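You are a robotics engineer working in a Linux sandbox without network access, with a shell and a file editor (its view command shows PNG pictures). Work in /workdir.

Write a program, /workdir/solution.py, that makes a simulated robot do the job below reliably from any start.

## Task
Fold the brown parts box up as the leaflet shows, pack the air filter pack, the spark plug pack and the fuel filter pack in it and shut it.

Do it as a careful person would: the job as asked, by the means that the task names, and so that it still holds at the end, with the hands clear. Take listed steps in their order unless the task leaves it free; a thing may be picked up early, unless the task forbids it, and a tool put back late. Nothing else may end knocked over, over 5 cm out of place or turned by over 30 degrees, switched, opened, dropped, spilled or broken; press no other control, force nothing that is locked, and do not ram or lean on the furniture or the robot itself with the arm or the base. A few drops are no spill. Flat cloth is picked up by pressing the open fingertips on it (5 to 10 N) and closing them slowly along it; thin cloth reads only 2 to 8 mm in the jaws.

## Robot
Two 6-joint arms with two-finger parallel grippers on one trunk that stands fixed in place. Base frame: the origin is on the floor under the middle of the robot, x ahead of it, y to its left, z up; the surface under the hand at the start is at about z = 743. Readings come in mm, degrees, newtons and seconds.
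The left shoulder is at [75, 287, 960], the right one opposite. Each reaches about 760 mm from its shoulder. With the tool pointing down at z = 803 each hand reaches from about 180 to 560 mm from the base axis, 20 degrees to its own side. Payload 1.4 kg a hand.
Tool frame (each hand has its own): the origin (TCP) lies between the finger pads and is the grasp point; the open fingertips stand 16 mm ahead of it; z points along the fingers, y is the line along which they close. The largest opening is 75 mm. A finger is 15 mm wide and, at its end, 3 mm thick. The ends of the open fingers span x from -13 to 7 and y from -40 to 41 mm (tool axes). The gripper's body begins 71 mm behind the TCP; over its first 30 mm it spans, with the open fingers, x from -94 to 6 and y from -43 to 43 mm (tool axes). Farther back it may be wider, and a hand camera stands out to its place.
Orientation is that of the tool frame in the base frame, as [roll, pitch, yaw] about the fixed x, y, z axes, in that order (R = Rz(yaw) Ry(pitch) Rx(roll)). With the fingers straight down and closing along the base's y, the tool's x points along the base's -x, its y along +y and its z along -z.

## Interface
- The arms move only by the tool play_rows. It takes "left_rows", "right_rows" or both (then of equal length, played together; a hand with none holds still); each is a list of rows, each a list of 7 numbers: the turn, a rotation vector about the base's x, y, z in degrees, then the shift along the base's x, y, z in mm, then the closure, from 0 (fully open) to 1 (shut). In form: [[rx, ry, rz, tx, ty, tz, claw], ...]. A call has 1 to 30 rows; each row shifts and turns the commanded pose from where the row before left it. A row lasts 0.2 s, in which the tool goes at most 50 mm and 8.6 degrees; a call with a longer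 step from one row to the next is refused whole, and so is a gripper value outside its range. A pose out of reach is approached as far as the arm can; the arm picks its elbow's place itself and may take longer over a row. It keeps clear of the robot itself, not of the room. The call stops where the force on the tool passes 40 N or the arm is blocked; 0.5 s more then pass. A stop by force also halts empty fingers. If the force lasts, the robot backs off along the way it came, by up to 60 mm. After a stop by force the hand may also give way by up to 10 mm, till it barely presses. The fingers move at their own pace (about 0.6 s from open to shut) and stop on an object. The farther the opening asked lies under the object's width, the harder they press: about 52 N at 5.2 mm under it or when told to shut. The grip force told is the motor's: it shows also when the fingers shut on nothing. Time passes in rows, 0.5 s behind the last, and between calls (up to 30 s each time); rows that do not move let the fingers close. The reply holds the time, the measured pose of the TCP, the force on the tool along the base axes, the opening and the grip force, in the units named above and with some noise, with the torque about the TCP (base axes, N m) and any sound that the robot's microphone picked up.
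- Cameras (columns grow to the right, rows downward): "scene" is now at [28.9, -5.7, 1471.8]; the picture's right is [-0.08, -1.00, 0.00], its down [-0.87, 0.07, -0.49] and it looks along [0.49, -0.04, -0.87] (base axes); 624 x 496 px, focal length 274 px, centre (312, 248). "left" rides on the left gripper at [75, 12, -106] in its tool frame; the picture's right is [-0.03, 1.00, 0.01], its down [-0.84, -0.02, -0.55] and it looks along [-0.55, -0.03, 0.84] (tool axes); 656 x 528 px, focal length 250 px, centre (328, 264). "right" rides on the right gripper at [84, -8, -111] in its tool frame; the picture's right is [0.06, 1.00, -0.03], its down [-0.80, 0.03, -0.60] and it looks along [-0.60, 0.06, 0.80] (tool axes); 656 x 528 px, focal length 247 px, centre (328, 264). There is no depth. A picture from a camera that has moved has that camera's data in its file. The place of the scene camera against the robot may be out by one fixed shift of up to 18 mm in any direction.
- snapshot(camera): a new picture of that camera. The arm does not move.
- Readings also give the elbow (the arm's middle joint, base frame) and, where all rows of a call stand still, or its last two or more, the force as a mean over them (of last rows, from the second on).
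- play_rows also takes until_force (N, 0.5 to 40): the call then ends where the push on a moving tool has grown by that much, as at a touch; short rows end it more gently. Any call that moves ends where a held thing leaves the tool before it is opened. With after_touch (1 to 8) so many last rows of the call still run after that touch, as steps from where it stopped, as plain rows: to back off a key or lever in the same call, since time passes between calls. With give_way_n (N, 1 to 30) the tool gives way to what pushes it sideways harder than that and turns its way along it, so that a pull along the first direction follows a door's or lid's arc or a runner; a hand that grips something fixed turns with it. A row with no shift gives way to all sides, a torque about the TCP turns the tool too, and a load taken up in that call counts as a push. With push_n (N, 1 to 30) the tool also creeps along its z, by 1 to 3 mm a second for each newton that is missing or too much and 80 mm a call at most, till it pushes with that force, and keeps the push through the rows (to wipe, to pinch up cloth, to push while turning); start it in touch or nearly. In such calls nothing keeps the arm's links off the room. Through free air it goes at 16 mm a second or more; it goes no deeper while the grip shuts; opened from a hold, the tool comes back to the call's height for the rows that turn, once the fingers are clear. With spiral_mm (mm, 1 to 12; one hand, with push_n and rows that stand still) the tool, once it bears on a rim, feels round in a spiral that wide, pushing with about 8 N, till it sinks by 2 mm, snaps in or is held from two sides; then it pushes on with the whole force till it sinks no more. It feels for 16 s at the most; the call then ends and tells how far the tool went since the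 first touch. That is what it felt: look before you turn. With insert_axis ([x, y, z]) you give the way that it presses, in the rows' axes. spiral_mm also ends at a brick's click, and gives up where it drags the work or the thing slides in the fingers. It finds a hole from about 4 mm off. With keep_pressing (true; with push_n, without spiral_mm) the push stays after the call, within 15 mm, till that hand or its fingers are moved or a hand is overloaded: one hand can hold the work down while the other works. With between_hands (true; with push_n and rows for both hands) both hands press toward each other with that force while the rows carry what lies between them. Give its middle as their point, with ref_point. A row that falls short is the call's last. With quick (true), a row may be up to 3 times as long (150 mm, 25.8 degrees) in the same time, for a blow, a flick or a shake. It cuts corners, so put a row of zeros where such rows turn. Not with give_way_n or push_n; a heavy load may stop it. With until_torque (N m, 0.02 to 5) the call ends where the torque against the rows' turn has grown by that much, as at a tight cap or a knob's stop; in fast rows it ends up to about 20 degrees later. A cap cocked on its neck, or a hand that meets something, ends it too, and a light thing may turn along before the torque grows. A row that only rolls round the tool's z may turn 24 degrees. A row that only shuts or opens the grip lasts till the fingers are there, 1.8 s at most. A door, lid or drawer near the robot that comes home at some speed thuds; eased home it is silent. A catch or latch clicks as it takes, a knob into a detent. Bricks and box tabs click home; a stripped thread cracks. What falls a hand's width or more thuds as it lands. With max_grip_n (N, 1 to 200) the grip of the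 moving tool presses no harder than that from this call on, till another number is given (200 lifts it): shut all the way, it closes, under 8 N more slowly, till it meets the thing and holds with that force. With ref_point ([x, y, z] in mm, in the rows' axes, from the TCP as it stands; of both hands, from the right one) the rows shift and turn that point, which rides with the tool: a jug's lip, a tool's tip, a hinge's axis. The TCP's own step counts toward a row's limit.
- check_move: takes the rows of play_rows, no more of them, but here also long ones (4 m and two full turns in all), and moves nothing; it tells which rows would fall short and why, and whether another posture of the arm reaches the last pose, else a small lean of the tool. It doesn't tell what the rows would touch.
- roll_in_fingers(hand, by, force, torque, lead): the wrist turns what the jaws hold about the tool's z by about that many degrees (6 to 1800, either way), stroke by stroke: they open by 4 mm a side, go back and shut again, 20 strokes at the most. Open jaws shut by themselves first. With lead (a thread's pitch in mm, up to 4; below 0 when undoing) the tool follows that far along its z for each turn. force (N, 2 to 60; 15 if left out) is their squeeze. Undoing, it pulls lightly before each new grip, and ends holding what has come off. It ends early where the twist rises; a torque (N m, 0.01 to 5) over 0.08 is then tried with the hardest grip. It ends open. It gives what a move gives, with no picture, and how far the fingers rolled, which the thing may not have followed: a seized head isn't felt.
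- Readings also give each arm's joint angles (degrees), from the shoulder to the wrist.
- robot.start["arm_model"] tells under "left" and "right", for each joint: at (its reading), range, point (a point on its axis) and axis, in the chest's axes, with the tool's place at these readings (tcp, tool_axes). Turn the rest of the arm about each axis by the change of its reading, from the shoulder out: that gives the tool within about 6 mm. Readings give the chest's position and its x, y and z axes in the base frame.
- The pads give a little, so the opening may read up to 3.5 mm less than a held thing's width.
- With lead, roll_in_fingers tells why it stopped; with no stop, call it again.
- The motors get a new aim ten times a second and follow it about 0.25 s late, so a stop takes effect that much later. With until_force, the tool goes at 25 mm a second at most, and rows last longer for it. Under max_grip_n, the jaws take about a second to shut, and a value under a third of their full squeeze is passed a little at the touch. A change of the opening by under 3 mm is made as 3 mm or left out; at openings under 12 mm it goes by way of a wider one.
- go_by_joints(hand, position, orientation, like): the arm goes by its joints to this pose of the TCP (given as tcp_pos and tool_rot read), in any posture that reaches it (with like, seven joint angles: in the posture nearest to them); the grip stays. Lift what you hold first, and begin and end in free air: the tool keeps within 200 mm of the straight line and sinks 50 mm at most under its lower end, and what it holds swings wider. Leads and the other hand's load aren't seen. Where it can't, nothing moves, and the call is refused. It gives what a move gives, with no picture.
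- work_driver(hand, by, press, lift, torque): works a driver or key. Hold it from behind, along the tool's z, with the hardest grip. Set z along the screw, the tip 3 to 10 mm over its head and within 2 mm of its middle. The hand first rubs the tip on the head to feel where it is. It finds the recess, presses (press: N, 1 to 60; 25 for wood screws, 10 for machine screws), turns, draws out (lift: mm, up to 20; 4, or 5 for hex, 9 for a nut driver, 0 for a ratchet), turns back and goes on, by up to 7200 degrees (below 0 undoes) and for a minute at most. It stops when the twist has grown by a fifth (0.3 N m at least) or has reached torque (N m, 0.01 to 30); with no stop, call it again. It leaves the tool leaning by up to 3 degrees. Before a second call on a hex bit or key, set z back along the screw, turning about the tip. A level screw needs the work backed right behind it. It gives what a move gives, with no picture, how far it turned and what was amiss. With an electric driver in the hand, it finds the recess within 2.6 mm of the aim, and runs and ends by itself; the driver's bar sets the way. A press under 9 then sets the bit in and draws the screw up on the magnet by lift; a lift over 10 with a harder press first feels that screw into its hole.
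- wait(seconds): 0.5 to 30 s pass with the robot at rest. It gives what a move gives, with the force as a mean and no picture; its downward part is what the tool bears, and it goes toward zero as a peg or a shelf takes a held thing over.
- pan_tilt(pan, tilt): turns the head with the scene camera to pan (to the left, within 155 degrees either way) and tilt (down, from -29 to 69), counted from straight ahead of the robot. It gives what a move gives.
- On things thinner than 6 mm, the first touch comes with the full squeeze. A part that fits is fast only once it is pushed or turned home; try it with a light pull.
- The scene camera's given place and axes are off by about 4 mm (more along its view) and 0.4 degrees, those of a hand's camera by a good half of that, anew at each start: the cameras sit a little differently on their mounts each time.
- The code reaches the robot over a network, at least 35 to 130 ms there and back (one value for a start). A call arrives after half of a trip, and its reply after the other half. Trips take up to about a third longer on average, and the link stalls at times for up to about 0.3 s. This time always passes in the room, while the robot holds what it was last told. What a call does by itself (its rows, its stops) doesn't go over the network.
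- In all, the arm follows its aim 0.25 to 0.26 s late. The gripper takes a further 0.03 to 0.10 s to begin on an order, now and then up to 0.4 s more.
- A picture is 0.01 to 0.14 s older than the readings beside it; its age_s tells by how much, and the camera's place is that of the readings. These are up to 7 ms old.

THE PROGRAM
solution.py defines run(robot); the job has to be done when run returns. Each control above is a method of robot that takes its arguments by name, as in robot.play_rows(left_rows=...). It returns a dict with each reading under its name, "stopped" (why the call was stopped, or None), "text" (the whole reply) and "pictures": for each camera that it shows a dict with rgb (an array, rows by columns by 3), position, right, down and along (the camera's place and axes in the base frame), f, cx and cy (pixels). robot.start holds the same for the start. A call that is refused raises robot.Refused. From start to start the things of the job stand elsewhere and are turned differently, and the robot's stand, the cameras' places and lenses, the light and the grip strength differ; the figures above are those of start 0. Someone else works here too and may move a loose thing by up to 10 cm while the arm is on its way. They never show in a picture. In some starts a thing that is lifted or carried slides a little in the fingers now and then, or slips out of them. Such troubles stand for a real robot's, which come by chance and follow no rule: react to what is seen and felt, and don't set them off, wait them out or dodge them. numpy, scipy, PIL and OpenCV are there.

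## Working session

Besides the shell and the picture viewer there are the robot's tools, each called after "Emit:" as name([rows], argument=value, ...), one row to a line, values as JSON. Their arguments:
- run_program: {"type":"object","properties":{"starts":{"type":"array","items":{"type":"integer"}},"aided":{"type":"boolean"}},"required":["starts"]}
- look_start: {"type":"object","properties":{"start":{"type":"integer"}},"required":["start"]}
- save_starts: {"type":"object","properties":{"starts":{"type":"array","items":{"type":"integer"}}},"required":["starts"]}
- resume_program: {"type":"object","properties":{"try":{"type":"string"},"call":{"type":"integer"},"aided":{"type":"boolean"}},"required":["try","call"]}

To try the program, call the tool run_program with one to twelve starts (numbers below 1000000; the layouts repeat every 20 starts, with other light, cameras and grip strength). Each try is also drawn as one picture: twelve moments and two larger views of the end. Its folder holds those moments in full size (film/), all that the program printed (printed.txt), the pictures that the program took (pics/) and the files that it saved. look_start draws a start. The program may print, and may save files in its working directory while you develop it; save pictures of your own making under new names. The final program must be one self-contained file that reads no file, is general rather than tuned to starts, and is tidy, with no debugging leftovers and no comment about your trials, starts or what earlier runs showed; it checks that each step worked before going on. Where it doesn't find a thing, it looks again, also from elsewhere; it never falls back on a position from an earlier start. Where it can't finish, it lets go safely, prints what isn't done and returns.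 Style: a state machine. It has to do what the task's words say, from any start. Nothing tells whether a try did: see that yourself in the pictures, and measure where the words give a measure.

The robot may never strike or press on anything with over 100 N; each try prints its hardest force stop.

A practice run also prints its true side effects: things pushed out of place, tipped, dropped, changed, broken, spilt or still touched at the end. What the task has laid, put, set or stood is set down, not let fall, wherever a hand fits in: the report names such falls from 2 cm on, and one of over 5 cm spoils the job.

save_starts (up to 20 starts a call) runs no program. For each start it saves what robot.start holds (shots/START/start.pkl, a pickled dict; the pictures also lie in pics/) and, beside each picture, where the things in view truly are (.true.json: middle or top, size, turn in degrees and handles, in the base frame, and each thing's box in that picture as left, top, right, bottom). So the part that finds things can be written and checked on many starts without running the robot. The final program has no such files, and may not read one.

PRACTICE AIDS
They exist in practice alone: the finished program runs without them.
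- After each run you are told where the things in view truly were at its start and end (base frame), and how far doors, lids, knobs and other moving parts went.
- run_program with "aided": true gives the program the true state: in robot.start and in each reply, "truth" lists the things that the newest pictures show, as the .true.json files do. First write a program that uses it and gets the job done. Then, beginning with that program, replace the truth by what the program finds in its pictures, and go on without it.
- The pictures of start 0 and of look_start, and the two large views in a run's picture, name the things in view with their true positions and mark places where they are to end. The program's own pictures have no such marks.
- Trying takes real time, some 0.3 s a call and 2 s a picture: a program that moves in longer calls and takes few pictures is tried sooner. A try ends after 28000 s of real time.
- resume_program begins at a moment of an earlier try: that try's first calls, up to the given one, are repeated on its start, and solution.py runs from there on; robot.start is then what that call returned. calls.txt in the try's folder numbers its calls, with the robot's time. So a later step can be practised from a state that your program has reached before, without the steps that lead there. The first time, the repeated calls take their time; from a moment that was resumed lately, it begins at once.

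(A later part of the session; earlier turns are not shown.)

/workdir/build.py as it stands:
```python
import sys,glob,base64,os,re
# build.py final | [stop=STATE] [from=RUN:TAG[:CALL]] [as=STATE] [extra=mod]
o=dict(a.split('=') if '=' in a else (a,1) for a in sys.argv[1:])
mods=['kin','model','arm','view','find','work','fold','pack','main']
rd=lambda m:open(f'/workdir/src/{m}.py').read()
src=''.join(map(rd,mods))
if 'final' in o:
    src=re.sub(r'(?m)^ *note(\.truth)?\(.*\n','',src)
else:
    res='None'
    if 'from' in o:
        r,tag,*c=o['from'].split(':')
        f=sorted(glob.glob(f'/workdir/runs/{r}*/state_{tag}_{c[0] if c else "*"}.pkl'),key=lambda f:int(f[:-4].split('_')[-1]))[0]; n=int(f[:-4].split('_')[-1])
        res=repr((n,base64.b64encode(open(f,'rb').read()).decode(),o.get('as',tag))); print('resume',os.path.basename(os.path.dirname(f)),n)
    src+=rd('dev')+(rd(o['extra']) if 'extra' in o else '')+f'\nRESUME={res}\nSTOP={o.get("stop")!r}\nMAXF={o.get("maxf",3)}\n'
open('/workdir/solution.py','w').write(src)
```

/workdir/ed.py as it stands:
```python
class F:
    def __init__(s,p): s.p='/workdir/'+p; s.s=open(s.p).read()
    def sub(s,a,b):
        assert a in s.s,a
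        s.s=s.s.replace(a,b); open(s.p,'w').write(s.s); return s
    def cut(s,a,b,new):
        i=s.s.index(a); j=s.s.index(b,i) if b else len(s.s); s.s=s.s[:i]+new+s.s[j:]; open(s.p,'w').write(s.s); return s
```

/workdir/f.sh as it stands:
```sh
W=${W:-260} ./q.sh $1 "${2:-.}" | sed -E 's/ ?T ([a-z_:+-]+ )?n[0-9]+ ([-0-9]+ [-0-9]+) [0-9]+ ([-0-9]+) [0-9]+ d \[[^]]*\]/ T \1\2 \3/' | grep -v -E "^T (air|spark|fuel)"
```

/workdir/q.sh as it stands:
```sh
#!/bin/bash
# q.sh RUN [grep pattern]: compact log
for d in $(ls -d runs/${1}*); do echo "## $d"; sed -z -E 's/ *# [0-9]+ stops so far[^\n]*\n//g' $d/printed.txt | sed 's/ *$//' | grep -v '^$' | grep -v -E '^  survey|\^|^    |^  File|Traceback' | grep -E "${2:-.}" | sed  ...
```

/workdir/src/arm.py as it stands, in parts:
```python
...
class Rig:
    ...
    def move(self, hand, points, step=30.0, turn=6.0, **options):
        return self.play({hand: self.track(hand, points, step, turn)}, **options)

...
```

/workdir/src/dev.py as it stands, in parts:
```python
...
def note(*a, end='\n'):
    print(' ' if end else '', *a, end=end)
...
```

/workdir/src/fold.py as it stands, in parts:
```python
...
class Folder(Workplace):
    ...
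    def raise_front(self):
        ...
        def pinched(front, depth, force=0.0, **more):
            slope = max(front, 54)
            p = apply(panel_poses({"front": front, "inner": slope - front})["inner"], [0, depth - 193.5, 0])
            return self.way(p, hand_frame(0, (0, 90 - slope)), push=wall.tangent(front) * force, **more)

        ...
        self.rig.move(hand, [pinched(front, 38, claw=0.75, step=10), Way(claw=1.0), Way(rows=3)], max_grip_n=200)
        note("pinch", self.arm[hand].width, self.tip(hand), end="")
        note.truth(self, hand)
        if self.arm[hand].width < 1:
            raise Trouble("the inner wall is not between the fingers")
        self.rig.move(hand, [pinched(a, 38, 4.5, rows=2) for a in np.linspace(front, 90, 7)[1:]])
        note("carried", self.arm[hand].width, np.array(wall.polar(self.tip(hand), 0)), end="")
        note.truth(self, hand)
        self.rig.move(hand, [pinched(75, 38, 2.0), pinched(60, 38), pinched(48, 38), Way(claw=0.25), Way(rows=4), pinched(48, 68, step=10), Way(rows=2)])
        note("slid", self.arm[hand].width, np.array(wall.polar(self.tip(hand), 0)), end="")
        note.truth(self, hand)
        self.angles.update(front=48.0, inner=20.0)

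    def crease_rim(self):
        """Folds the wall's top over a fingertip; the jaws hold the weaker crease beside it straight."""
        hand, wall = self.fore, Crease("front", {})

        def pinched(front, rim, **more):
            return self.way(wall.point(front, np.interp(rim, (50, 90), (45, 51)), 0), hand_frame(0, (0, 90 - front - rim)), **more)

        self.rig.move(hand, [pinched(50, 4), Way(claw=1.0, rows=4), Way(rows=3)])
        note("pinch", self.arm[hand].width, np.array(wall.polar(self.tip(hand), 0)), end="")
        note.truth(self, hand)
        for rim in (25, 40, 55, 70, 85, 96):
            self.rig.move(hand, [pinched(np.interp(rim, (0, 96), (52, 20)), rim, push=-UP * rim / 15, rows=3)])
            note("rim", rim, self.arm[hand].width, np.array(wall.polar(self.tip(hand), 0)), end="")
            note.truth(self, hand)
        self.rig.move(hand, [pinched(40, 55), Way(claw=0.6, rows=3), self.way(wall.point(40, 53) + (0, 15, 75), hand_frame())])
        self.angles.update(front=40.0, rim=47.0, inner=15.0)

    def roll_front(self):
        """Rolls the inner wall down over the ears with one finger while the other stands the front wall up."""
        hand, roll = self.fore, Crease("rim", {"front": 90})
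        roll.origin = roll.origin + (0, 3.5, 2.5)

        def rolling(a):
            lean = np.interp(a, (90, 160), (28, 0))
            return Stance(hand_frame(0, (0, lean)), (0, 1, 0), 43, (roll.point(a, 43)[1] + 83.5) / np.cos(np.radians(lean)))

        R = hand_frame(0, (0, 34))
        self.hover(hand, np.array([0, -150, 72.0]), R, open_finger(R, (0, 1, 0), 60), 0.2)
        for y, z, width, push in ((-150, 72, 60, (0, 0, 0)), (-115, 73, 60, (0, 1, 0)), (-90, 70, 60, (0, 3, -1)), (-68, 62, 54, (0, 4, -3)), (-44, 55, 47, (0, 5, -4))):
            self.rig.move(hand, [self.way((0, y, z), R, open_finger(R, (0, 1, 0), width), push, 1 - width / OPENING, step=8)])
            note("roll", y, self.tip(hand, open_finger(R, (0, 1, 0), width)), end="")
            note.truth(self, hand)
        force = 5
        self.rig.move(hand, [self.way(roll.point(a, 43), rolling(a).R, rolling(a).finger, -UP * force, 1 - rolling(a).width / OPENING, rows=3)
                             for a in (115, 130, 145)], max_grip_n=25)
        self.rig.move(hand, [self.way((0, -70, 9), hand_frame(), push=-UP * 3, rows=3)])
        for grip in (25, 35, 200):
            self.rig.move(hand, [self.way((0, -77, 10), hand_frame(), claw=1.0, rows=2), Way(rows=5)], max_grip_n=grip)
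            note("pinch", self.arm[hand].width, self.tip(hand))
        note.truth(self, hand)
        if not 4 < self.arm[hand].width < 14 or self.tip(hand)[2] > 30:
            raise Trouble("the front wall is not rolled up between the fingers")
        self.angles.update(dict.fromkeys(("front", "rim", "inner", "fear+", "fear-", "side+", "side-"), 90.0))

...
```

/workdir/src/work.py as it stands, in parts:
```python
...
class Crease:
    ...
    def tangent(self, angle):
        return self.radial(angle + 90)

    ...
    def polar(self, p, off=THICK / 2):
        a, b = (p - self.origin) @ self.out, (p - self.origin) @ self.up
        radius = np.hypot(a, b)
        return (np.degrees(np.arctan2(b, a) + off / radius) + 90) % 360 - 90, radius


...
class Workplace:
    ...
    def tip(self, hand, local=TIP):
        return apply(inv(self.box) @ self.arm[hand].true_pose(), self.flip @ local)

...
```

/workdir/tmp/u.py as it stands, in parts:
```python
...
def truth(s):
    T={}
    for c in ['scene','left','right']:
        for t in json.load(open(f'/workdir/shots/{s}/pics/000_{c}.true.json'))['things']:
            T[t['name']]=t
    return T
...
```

```bash
cd /workdir && ./f.sh 072 | head -60
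```

```text
## runs/072_start30
== front call 409 t 586.8
 hold left [-0.8 8.4 -7.1] [-2 3.3 25.1]
 locate right 0.75 172 [-0.8 -1.8 -0.3] {'inner': -1.0}
 24/1/-6 33/0/-3 38/0/-1 46/1/-0 49/1/0 52/2/-0
 pinch 2.0 [1.4 -152.9 17.1] T 391 -85 0 bear-=90 bear+=86 side-=87 side+=85 fear-=87 fear+=86 rim=7 inner=46
 carried 2.0 [89 81.9] T 392 -85 0 fear-=89 fear+=89 front=87 rim=-2 inner=6
 slid 56.3 [45 45] T 392 -85 0 fear-=87 fear+=86 front=41 rim=0 inner=17
 pinch 2.6 [50.1 43.8] T 392 -85 0 front=51 rim=2 inner=3
 rim 25 2.6 [58.8 43.6] T 392 -85 0 front=61
 rim 40 2.6 [66.5 43.4] T 392 -85 0 front=70
 rim 55 2.6 [73.7 43.3] T 392 -85 0 front=78
 rim 70 2.6 [81.4 42.8] T 392 -85 0 fear-=89 fear+=89 front=86
 rim 85 3.1 [85.3 42.4] T 392 -85 0 fear-=94 fear+=92 front=91 rim=9
 rim 96 4.1 [85.8 42.5] T 392 -85 0 fear-=110 fear+=101 rim=15
 T crease_rim 392 -85 0 fear-=87 fear+=86 front=49 rim=3 inner=19
 roll -150 [0.5 -149.6 71.8] T 392 -85 0
 roll -115 [0.4 -116.7 71 ] T 392 -85 0 front=62
 roll -90 [0.2 -86.9 69.3] T 392 -85 0 fear-=89 fear+=89 front=85
 roll -68 [0.2 -73.4 65.5] T 392 -85 0 fear-=111 fear+=103 front=92 rim=14 inner=33
 roll -44 [0.6 -55.1 59.8] T 392 -85 0 side-=69 side+=69 fear-=153 fear+=153 front=106 rim=21
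 # 459 stopped in row 9 (right hand): the held thing left the tool; 
 pinch 21.9 [-0.6 -67.2 29.1]
 pinch 19.6 [-1 -69.8 29.1]
 pinch 17.0 [-1.1 -72.6 28.9]
 T 392 -85 0 side+=65 fear-=168 fear+=167 front=89 rim=149 inner=-1
!! Trouble front 465 the front wall is not rolled up between the fingers roll_front
 T clear 393 -85 0 side-=72 side+=68 fear-=101 fear+=105 front=61 rim=80 inner=17
FINAL front back=-0 bear-=90 bear+=86 side-=72 side+=68 lid=0 fear-=101 fear+=105 wing-=0 wing+=0 front=61 rim=80 inner=17 flap=0
```

```bash
cd /workdir && python3 - <<'E'
from ed import F
F('src/fold.py').cut('''        for rim in (25, 40''','''        self.rig.move(hand, [pinched(40, 55)''','''        force, angle = 5.0, 50.0
        for front, rim in [(45, 15), (40, 30), (35, 45), (30, 60), (25, 75), (20, 88)] + [(16, 100)] * 5:
            self.rig.move(hand, [pinched(front, rim, push=-wall.tangent(angle) * force, rows=3)])
            angle = wall.polar(self.tip(hand), 0)[0]
            note("rim", rim, round(force), self.arm[hand].width, np.array(wall.polar(self.tip(hand), 0)), end="")
            note.truth(self, hand)
            force = float(np.clip(force + np.clip(0.3 * (angle - front), -3, 4), 0, 24))
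            if rim + front - angle > 94:
                break
''').sub("(50, 90), (45, 51)","(50, 90), (49, 52)").sub("pinched(48, 68, step","pinched(48, 64, step").sub("(0, 3, -1)), (-68, 62, 54, (0, 4, -3)), (-44, 55, 47, (0, 5, -4))","(0, 2, -1)), (-68, 62, 54, (0, 2.5, -2)), (-44, 55, 47, (0, 3, -3))").sub("force = 5\n","force = 4\n")
E
python3 build.py from=068_start30:front stop=pack maxf=1
```

```text
resume 068_start30 409
```

Emit:
resume_program(try="068_start30", call=409, aided=true)

```text
start 30: the program ran to its end; ended at 685 s after 76 calls; force stops 0; side effects: none; picture: runs/073_start30/film.png
truly, at the start (base frame, mm): brown parts box middle [455.0, -155.0, 732.0], turned -29.0 degrees; air filter pack middle [441.0, 268.0, 741.0], turned 13.0 degrees; brown parts box inside top [456.0, -153.0, 734.0], turned -29.0 degrees; spark plug pack middle [217.0, -262.0, 742.0], turned 57.0 degrees; fuel filter pack middle [426.0, -541.0, 742.0], turned -12.0 degrees; brown parts box inner wall middle [373.0, -301.0, 732.0], turned to -0.0 degrees (shut 90.0, open 0.0); brown parts box wall top middle [387.0, -275.0, 732.0], turned to -0.0 degrees (shut 90.0, open 0.0); brown parts box front wall middle [402.0, -249.0, 732.0], turned to -0.0 degrees (shut 90.0, open 0.0); brown parts box left side middle [347.0, -94.0, 732.0], turned to 0.0 degrees (shut 90.0, open 0.0); brown parts box left back ear middle [400.0, -1.0, 732.0], turned to 0.0 degrees (shut 90.0, open 0.0); brown parts box left front ear middle [295.0, -188.0, 732.0], turned to -0.0 degrees (shut 90.0, open 0.0); brown parts box right front ear middle [509.0, -309.0, 732.0], turned to -0.0 degrees (shut 90.0, open 0.0); brown parts box left lid wing middle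 [462.0, 88.0, 732.0], turned to 0.0 degrees (shut 90.0, open 0.0); brown parts box back wall middle [508.0, -60.0, 732.0], turned to -0.0 degrees (shut 90.0, open 0.0); brown parts box right side middle [562.0, -215.0, 732.0], turned to 0.0 degrees (shut 90.0, open 0.0); brown parts box lid middle [558.0, 30.0, 732.0], turned to 0.0 degrees (shut 90.0, open 0.0)
truly, at the end (base frame, mm): brown parts box middle [391.0, -85.0, 732.0], turned 0.0 degrees; air filter pack middle [375.0, 346.0, 741.0], turned 1.0 degrees; brown parts box inside top [391.0, -83.0, 734.0], turned 0.0 degrees; spark plug pack middle [401.0, -402.0, 742.0], turned 1.0 degrees; brown parts box wall top middle [390.0, -163.0, 785.0], turned to 90.2 degrees (shut 90.0, open 0.0); brown parts box inner wall middle [390.0, -160.0, 759.0], turned to 89.0 degrees (shut 90.0, open 0.0); brown parts box front wall middle [390.0, -167.0, 759.0], turned to 89.5 degrees (shut 90.0, open 0.0); brown parts box right front ear middle [458.0, -164.0, 759.0], turned to 89.6 degrees (shut 90.0, open 0.0); brown parts box left front ear middle [323.0, -163.0, 759.0], turned to 89.6 degrees (shut 90.0, open 0.0); brown parts box right side middle [488.0, -86.0, 759.0], turned to 89.2 degrees (shut 90.0, open 0.0); brown parts box left side middle [294.0, -84.0, 759.0], turned to 90.1 degrees (shut 90.0, open 0.0); brown parts box right back ear middle [459.0, -5.0, 759.0], turned to 86.1 degrees (shut 90.0, open 0.0); brown parts box left back ear middle [324.0, -6.0, 759.0], turned to 89.7 degrees (shut 90.0, open 0.0); brown parts box back wall middle [392.0, 23.0, 732.0], turned to -0.0 degrees (shut 90.0, open 0.0); brown parts box lid middle [392.0, 126.0, 732.0], turned to 0.0 degrees (shut 90.0, open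 0.0); brown parts box right lid wing middle [505.0, 129.0, 732.0], turned to 0.1 degrees (shut 90.0, open 0.0)
truly, parts that move: brown parts box inner wall turns from 90 (shut) to 0 (open) degrees: -0 at the start, -0 to 109.1 on the way, 89 at the end; brown parts box wall top turns from 90 (shut) to 0 (open) degrees: -0 at the start, -1.9 to 96.9 on the way, 90.2 at the end; brown parts box front wall turns from 90 (shut) to 0 (open) degrees: -0 at the start, -0 to 90.5 on the way, 89.5 at the end; brown parts box left side turns from 90 (shut) to 0 (open) degrees: 0 at the start, 0 to 90.1 on the way, 90.1 at the end; brown parts box left back ear turns from 90 (shut) to 0 (open) degrees: 0 at the start, 0 to 89.7 on the way, 89.7 at the end; brown parts box left front ear turns from 90 (shut) to 0 (open) degrees: -0 at the start, -0 to 90 on the way, 89.6 at the end; brown parts box right front ear turns from 90 (shut) to 0 (open) degrees: -0 at the start, -0 to 96.1 on the way, 89.6 at the end; brown parts box left lid wing turns from 90 (shut) to 0 (open) degrees: 0 at the start, 0 to 0.1 on the way, 0.1 at the end
```

```bash
cd /workdir && ./f.sh 073 | head -60
```

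```text
## runs/073_start30
== front call 409 t 586.8
 hold left [-1.6 7.4 -7.4] [-2.5 3.2 24.7]
 locate right 0.73 169 [-0.6 -1.8 -0.5] {'inner': -2.0}
 24/1/-6 33/0/-2 39/0/-1 44/1/0 50/1/0
 pinch 2.2 [1.6 -153 16.8] T 391 -85 0 bear-=90 bear+=86 side-=87 side+=85 fear-=87 fear+=86 rim=7 inner=47
 carried 2.0 [90 81.7] T 392 -85 0 fear-=89 fear+=89 front=88 rim=-2 inner=5
 slid 56.3 [46.6 49.7] T 392 -85 0 fear-=87 fear+=86 front=42 rim=0 inner=16
 pinch 2.6 [48.5 48.6] T 392 -85 0 front=49 rim=4 inner=4
 rim 15 5 2.6 [45.5 49.9] T 392 -85 0 rim=7
 rim 30 5 2.7 [50 49.8] T 392 -85 0 front=55 rim=11
 rim 45 8 3.7 [44.8 50.8] T 392 -85 0 front=51 rim=26
 rim 60 11 4.9 [21.5 54.4] T 392 -85 0 front=24 rim=68
 rim 75 9 4.9 [21 52.3] T 392 -85 0 front=22 rim=80
 rim 88 7 2.4 [13.2 53.7] T 392 -85 0 front=11 rim=92
 T crease_rim 392 -85 0 front=32 rim=47 inner=16
 roll -150 [2.3 -150.3 72.8] T 392 -85 0
 roll -115 [1.3 -116.2 71.2] T 392 -85 0 front=42 inner=18
 roll -90 [1.2 -90 69.2] T 392 -85 0 front=55 rim=61 inner=24
 roll -68 [1.5 -66.9 63.5] T 392 -85 0 front=71 rim=68 inner=27
 roll -44 [2.2 -45.5 56.2] T 392 -85 0 fear-=89 fear+=96 front=85 inner=29
 pinch 18.4 [0.4 -73.3 11 ]
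 pinch 8.7 [-0.3 -76.4 11.1]
 pinch 8.3 [-0.1 -76.4 11.1]
 T 392 -85 0 side-=90 side+=88 fear+=90 front=90 rim=71 inner=109
 latch 0 8.3 [-0.4 -76.9 9.2] 0
 latch -6 9.2 [-0.1 -77 8.8] 0
 latch -12 11.6 [-0.5 -77.3 8.8] 0
 # 467 heard: click, click
 latch -12 12.1 [-0.4 -77.7 8.7] 2
 T latch_front 392 -85 0 rim=80 inner=100
 T end 391 -85 0
== lock call 475 t 672.6
 locate right 0.99 173 [0.4 -0.1 0 ] {}
 locate right 0.99 173 [0 -0 0] {}
 judge right {'front': 90}
 press [-2.1 -77.2 49.6]
 T press_down:right 391 -85 0 rim=90 inner=89
 locate right 0.97 192 [-0.1 -0 -0 ] {}
 judge right {'front': 90}
 T end 391 -85 0
FINAL pack back=-0 bear-=90 bear+=86 side-=90 side+=89 lid=0 fear-=90 fear+=90 wing-=0 wing+=0 front=90 rim=90 inner=89
```

```bash
cd /workdir && ls && wc -l src/*.py
```

```text
build.py
dry.py
ed.py
f.sh
k.pkl
p.sh
pics
pr.sh
q.sh
runs
shots
solution.py
src
src_bak055
src_bak068
start0
tmp
   240 src/arm.py
    84 src/dev.py
    16 src/exp.py
    44 src/exp1.py
    10 src/exp2.py
   106 src/find.py
   340 src/fold.py
   465 src/job.py
    69 src/job0.py
   465 src/job1.py
   102 src/kin.py
   228 src/main.py
    53 src/model.py
   190 src/pack.py
   415 src/view.py
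   353 src/work.py
    21 src/x.py
  3201 total
```

```bash
cd /workdir && cat src/main.py src/dev.py build.py
```

```text
# ---- The job, as a state machine ----

STATES = {"survey": "finding the box and the packs", "clear": "making room", "place": "laying the box ready",
          "sides": "folding the sides up", "ears": "folding the ears in", "front": "rolling the front wall over",
          "lock": "locking its tabs", "pack": "packing", "wings": "folding the wings and the flap",
          "back": "folding the back wall up", "shut": "shutting the lid", "press": "pressing the lid home"}
MOST_FAILURES = 5
MOST_VISITS = 14


class Job(Packer):
    """Each state does what is left of one step, checks it and names the next state."""

    def __init__(self, robot):
        super().__init__(robot)
        self.goal = None
        self.packed = []
        self.visits = Counter()

    def unfolded(self, *names):
        return [name for name in names if self.angles[name] < (50 if name[:4] in ("side", "flap") else 70)]

    def astray(self):
        return gap(self.box @ pose([0, 40, 0]), self.goal @ pose([0, 40, 0]))

    def survey(self):
        self.bench = None
        self.calibrate(self.find_box(), self.before_robot(*WORK_POSES[0]), FAR_STANDS)
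        self.seek(PACKS)
        self.bench = Bench(next(self.look_around()), self.box, self.packs.values())
        self.goal = self.choose_work_pose()
        note("goal", self.goal[:2, 3], np.degrees(self.goal[1, 0]))
        return "clear"

    def clear(self):
        zone = self.work_zone(*[self.on_the_way(self.goal, t) for t in np.linspace(0.1, 1, 10)])
        for name, pack in self.packs.items():
            if name not in self.packed and (zone & self.bench.cover([pack.corners(-5)])).any():
                self.move_pack(name, self.free_spots(name, zone | self.bench.cover(blank_shapes(self.box), 14)))
                self.seek(self.loose_packs())
                return "clear"
        return "place"

    def place(self):
        view = self.find_box()
        shift, turn = self.astray()
        note("off", round(shift), round(turn))
        if shift > 6 + self.visits["place"] or turn > 2.2 + self.visits["place"] / 4:
            self.slide(self.goal)
            return "place"
        if not any(self.angles.values()):
            self.calibrate(view, self.box, NEAR_STANDS)
        return "sides"

    def sides(self):
        for name in self.unfolded("side+", "side-"):
            if self.angles[name] < 10:
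                self.pry(name, self.fore, -25 - 5 * sign_of(name))
        for name in self.unfolded("side+", "side-"):
            self.fold_side(name)
        return "sides" if self.unfolded("side+", "side-") else "ears"

    def ears(self):
        for hand, ear, stop in ((self.aft, "bear", 162.0), (self.fore, "fear", 154.0)):
            names, holder = self.unfolded(ear + "-", ear + "+"), self.other(hand)
            if names:
                if hand == self.fore and self.angles["inner"] == 0:
                    self.pry("inner", hand, -25, 39.0)
                self.park(hand)
                self.hold(holder, (0, 70 * self.end(holder)), self.across(holder, 5, 32), 22.0)
                for name in names:
                    self.fold_ear(name, hand, stop)
                self.park(hand)
                self.let_go(holder)
                return "ears"
        return "front" if self.unfolded("front") else "lock"

    def hold_floor(self):
        self.park(self.fore)
        self.hold(self.aft, (0, 40), self.across(self.aft, 5, 38), 24.0)

    def front(self):
        if self.angles["front"] + self.angles["rim"] + self.angles["inner"] == 0:
            self.pry("inner", self.fore, -25, 34.0)
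        self.hold_floor()
        self.rig.clicks = 0
        if self.angles["rim"] < 25:
            self.raise_front()
            self.crease_rim()
        self.roll_front()
        self.latch_front()
        self.withdraw(self.aft)
        return "lock"

    def lock(self):
        rim, R = np.array([0, -76.5, 55.0]), self.across(self.fore)
        self.hover(self.fore, rim, R, claw=1.0)
        self.sight_box(self.fore, 7.0)
        self.confirm(self.fore, "front")
        if self.press_down(self.fore, rim, R, 28.0) < 30:
            raise Trouble("the finger has not met the top of the front wall")
        if self.rig.clicks < 2 and self.visits["lock"] < 3:
            self.hold_floor()
            self.clamp()
            self.latch_front()
            self.withdraw(self.aft)
            return "lock"
        self.rise(self.fore)
        self.confirm(self.fore, "front")
        return "pack"

    def loose_packs(self):
        return [name for name in PACKS if name not in self.packed]

    def pack(self):
        for name in self.loose_packs():
            self.seek([name])
            if not self.is_boxed(name, self.packs[name]):
                self.box_pack(name)
            self.packed.append(name)
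        return "wings"

    def wings(self):
        self.park(*HANDS)
        names = self.unfolded("wing+", "wing-", "flap")
        for name in names:
            if self.angles[name] < 10:
                self.pry(name, self.aft, 235 * abs(sign_of(name)), 32.0)
        for name in names:
            self.fold_lid_panel(name)
        return "wings" if names else "back"

    def back(self):
        self.clamp()
        if self.angles["back"] < 10:
            self.lift_lid()
        self.raise_back()
        self.unclamp()
        self.confirm(self.fore, "back")
        return "shut"

    def shut(self):
        self.swing_lid()
        self.judge_lid()
        return "press" if self.angles["back"] + self.angles["lid"] > 155 else "back"

    def press(self):
        top = np.array([0, -60.0, 54.0])
        self.inspect()
        self.hover(self.fore, top, hand_frame(), claw=1.0, height=60)
        self.press_down(self.fore, top, hand_frame(), 3.0 + 2 * self.visits["press"])
        self.inspect()
        if self.angles["back"] + self.angles["lid"] < 173:
            raise Trouble("the lid does not stay down")
        self.park(*HANDS)
        return "done"

    def judge_lid(self):
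        """Reads from the head camera how the back wall and the lid stand."""
        self.park(*HANDS, safe=230)
        view = next(self.look_around())
        self.angles.update(self.judge(view, {"back": (*range(0, 80, 8), 88), "lid": range(0, 91, 10)}))
        if self.locate(view, 10.0) < 0.35:
            raise Trouble("the box is not where it was")

    def inspect(self):
        """Measures the nearly shut lid from low down before the box."""
        self.hover(self.fore, np.array([-40, -165, 45.0]), hand_frame(80, (0, 35)), claw=0.0, height=10)
        self.rig.rest()
        view = self.look(self.fore)
        self.locate(view, 12.0)
        self.angles.update(self.judge(view, {"lid": range(62, 95, 4)}))
        if self.locate(view) < 0.45:
            raise Trouble("the box does not look shut")

    # Trouble

    def stand_clear(self):
        """Sets down what is carried, lets go and takes both hands clear, as far as that goes."""
        holder_last = sorted(HANDS, key=lambda hand: -self.arm[hand].push[2])
        for step in ([self.put_back] if self.load else []) + [partial(self.withdraw, hand) for hand in holder_last]:
            try:
                step()
            except (Trouble, self.rig.robot.Refused) as trouble:
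                print(f"While letting go: {trouble}")
        self.rig.carrying = False

    def take_stock(self, state):
        """Looks at how things stand after a failure; gives the state from which to go on."""
        if state == "survey":
            return state
        if state in ("back", "shut", "press"):
            self.judge_lid()
            return "press" if self.angles["back"] + self.angles["lid"] > 155 else "back"
        if state in ("front", "lock"):
            self.angles["front"] = 45.0
        view = self.find_box()
        if state in ("front", "lock"):
            self.angles.update(self.judge(view, {"front": range(0, 91, 15), "rim": (0, 50, 90), "inner": (0, 50, 90)}))
            state = "front" if self.unfolded("front") else "lock"
        shift, turn = self.astray()
        if state in ("clear", "place") or (shift > 35 or turn > 7) and not self.packed:
            self.seek(PACKS)
            self.visits["place"] = 0
            return "clear"
        return state


def run(robot):
    job, state, failures, failed = Job(robot), "survey", Counter(), False
    while state != "done":
        if failures[state] >= MOST_FAILURES or job.visits[state] >= MOST_VISITS:
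            job.stand_clear()
            print("Not done:", ", ".join(list(STATES.values())[list(STATES).index(state):]) + ".")
            return
        try:
            if failed:
                state, failed = job.take_stock(state), False
            job.visits[state] += 1
            state = getattr(job, state)()
        except (Trouble, robot.Refused) as trouble:
            print(f"Trouble in {STATES[state]}: {trouble}")
            failures[state] += 1
            failed = True
            job.stand_clear()
    print("The box is folded, packed and shut.")

import pickle, base64, zlib, io, traceback, sys, copy
np.set_printoptions(suppress=True, linewidth=200, precision=1)
SHORT = {'left side': 'side-', 'right side': 'side+', 'left front ear': 'fear-', 'right front ear': 'fear+', 'left back ear': 'bear-', 'right back ear': 'bear+', 'front wall': 'front', 'wall top': 'rim', 'inner wall': 'inner', 'back wall': 'back', 'lid': 'lid', 'lid flap': 'flap', 'left lid wing': 'wing-', 'right lid wing': 'wing+'}
class Proxy:
    def __init__(s, robot, n=0):
        s._r = robot; s.n = n; s.start = robot.start; s.Refused = robot.Refused; s.truth = {}; s.t = 0
        s._note(robot.start)
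    def _note(s, r):
        for t in r.get('truth', []) or []:
            s.truth[t['name'].replace('brown parts box ', '')] = t
        s.t = r.get('t', s.t)
        known = ('t:', 'stops so far', 'chest', 'head', 'taken') + tuple(h + k for h in ('left_', 'right_') for k in ('tcp_pos', 'tool_rot', 'contact_force', 'wrist_torque', 'grip_', 'joint a', 'elbow', 'mean force')) + ('left joints allow', 'right joints allow')
        for line in r.get('text', '').splitlines():
            if not line.startswith(known): print('   #', s.n, line[:200])
    def __getattr__(s, k):
        f = getattr(s._r, k)
        def g(**kw):
            r = f(**kw); s.n += 1; s._note(r); return r
        return g
class _P(pickle.Pickler):
    def persistent_id(s, o):
        if isinstance(o, Proxy): return 'robot'
        if isinstance(o, type) and o.__name__ in globals() and globals()[o.__name__] is o and o.__module__ == Proxy.__module__: return 'c:' + o.__name__
class _U(pickle.Unpickler):
    def persistent_load(s, i): return s.robot if i == 'robot' else globals()[i[2:]]
def save_state(job, tag):
    f = io.BytesIO(); _P(f).dump(job.__dict__)
    open('state_%s_%d.pkl' % (tag, job.rig.robot.n), 'wb').write(zlib.compress(f.getvalue()))
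    open('views.pkl', 'wb').write(pickle.dumps(VIEWS))
def load_state(robot):
    u = _U(io.BytesIO(zlib.decompress(base64.b64decode(RESUME[1])))); u.robot = Proxy(robot, RESUME[0])
    job = Job(u.robot) if 'arm_model' in robot.start else Job.__new__(Job); job.__dict__.update(u.load())
    return job
LAST = {}; VIEWS = []; STOP = None
def true_angles(job):
    swap = {'+': '-', '-': '+'} if job.flip[1, 1] < 0 else {}
    return {SHORT[k][:-1] + swap.get(SHORT[k][-1], SHORT[k][-1]): t['now'] for k, t in job.rig.robot.truth.items() if k in SHORT}
def note(*a, end='\n'):
    print(' ' if end else '', *a, end=end)
def _truth(job, *cams, tag=''):
    r = job.rig.robot
    if not r.truth: return
    for c in cams or ('scene',): job.look(c); VIEWS[-1]['tag'] = tag
    b = r.truth.get('brown parts box', {})
    print('T', tag, 'n%d' % r.n, *['%.0f' % v for v in (*b['centre'], b['yaw'], b['tilt'])] if b else '', 'd', (job.box[:3, 3] - b['centre']).round() if b else '',
          ' '.join('%s=%.0f' % (k, v) for k, v in true_angles(job).items() if abs(v - LAST.get(k, 0)) > 1.9 and LAST.update({k: v}) is None))
    for k in PACKS:
        t = r.truth.get(k)
        if t and np.abs(np.array(t['centre']) - LAST.get(k, 0)).max() > 2: LAST[k] = t['centre']; print('T  ', k[:5], t['centre'], t['yaw'], t['tilt'], t['size'])
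note.truth = _truth
_look = Workplace.look
def _logged_look(job, camera):
    v = _look(job, camera); r = job.rig.robot
    VIEWS.append(dict(n=r.n, cam=camera, C=v.camera(), f=v.f, centre=v.centre, gripper=cv2.imencode('.png', v.gripper)[1], box=job.box.copy(), angles=dict(job.angles), true=true_angles(job), tag='',
                      truth=copy.deepcopy({k: r.truth[k] for k in ('brown parts box', *PACKS) if k in r.truth}), hands={h: (a.true_pose(), a.width, a.q_read.copy()) for h, a in job.arm.items()}))
    return v
Workplace.look = _logged_look
def _after(name):
    f = getattr(Job, name)
    def g(job, *a, **k):
        out = f(job, *a, **k)
        hand = next((x for x in a if isinstance(x, str) and x in HANDS), None)
        _truth(job, 'scene', tag=name + (':' + a[0] if a and isinstance(a[0], str) else ''))
        return out
    setattr(Job, name, g)
for _n in ('pry', 'fold_side', 'fold_ear', 'crease_rim', 'latch_front', 'press_down', 'fold_lid_panel', 'raise_back', 'swing_lid', 'inspect'): _after(_n)
def run(robot):
    job, state = (load_state(robot), RESUME[2]) if RESUME else (Job(Proxy(robot)), 'survey')
    failures, failed = Counter(), False
    if not hasattr(job, 'visits'): job.visits = Counter()
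    try:
        while state not in (None, 'done', STOP) and failures[state] < MAXF and job.visits[state] < 8:
            try:
                if failed: state, failed = job.take_stock(state), False
                print('== ', state, 'call', job.rig.robot.n, 't', job.rig.robot.t); job.visits[state] += 1
                state = getattr(job, state)()
                _truth(job, tag='end'); save_state(job, state)
            except (Trouble, robot.Refused) as e:
                print('!! Trouble', state, job.rig.robot.n, e, *[f.name for f in traceback.extract_tb(e.__traceback__)][2:]); failures[state] += 1; failed = True
                job.stand_clear(); _truth(job, tag='clear'); save_state(job, 'trouble')
    except Exception: traceback.print_exc(file=sys.stdout); save_state(job, 'error')
    print('FINAL', state, ' '.join('%s=%.0f' % kv for kv in true_angles(job).items()))
    print(' ' * 3000)
import sys,glob,base64,os,re
# build.py final | [stop=STATE] [from=RUN:TAG[:CALL]] [as=STATE] [extra=mod]
o=dict(a.split('=') if '=' in a else (a,1) for a in sys.argv[1:])
mods=['kin','model','arm','view','find','work','fold','pack','main']
rd=lambda m:open(f'/workdir/src/{m}.py').read()
src=''.join(map(rd,mods))
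if 'final' in o:
    src=re.sub(r'(?m)^ *note(\.truth)?\(.*\n','',src)
else:
    res='None'
    if 'from' in o:
        r,tag,*c=o['from'].split(':')
        f=sorted(glob.glob(f'/workdir/runs/{r}*/state_{tag}_{c[0] if c else "*"}.pkl'),key=lambda f:int(f[:-4].split('_')[-1]))[0]; n=int(f[:-4].split('_')[-1])
        res=repr((n,base64.b64encode(open(f,'rb').read()).decode(),o.get('as',tag))); print('resume',os.path.basename(os.path.dirname(f)),n)
    src+=rd('dev')+(rd(o['extra']) if 'extra' in o else '')+f'\nRESUME={res}\nSTOP={o.get("stop")!r}\nMAXF={o.get("maxf",3)}\n'
open('/workdir/solution.py','w').write(src)
```

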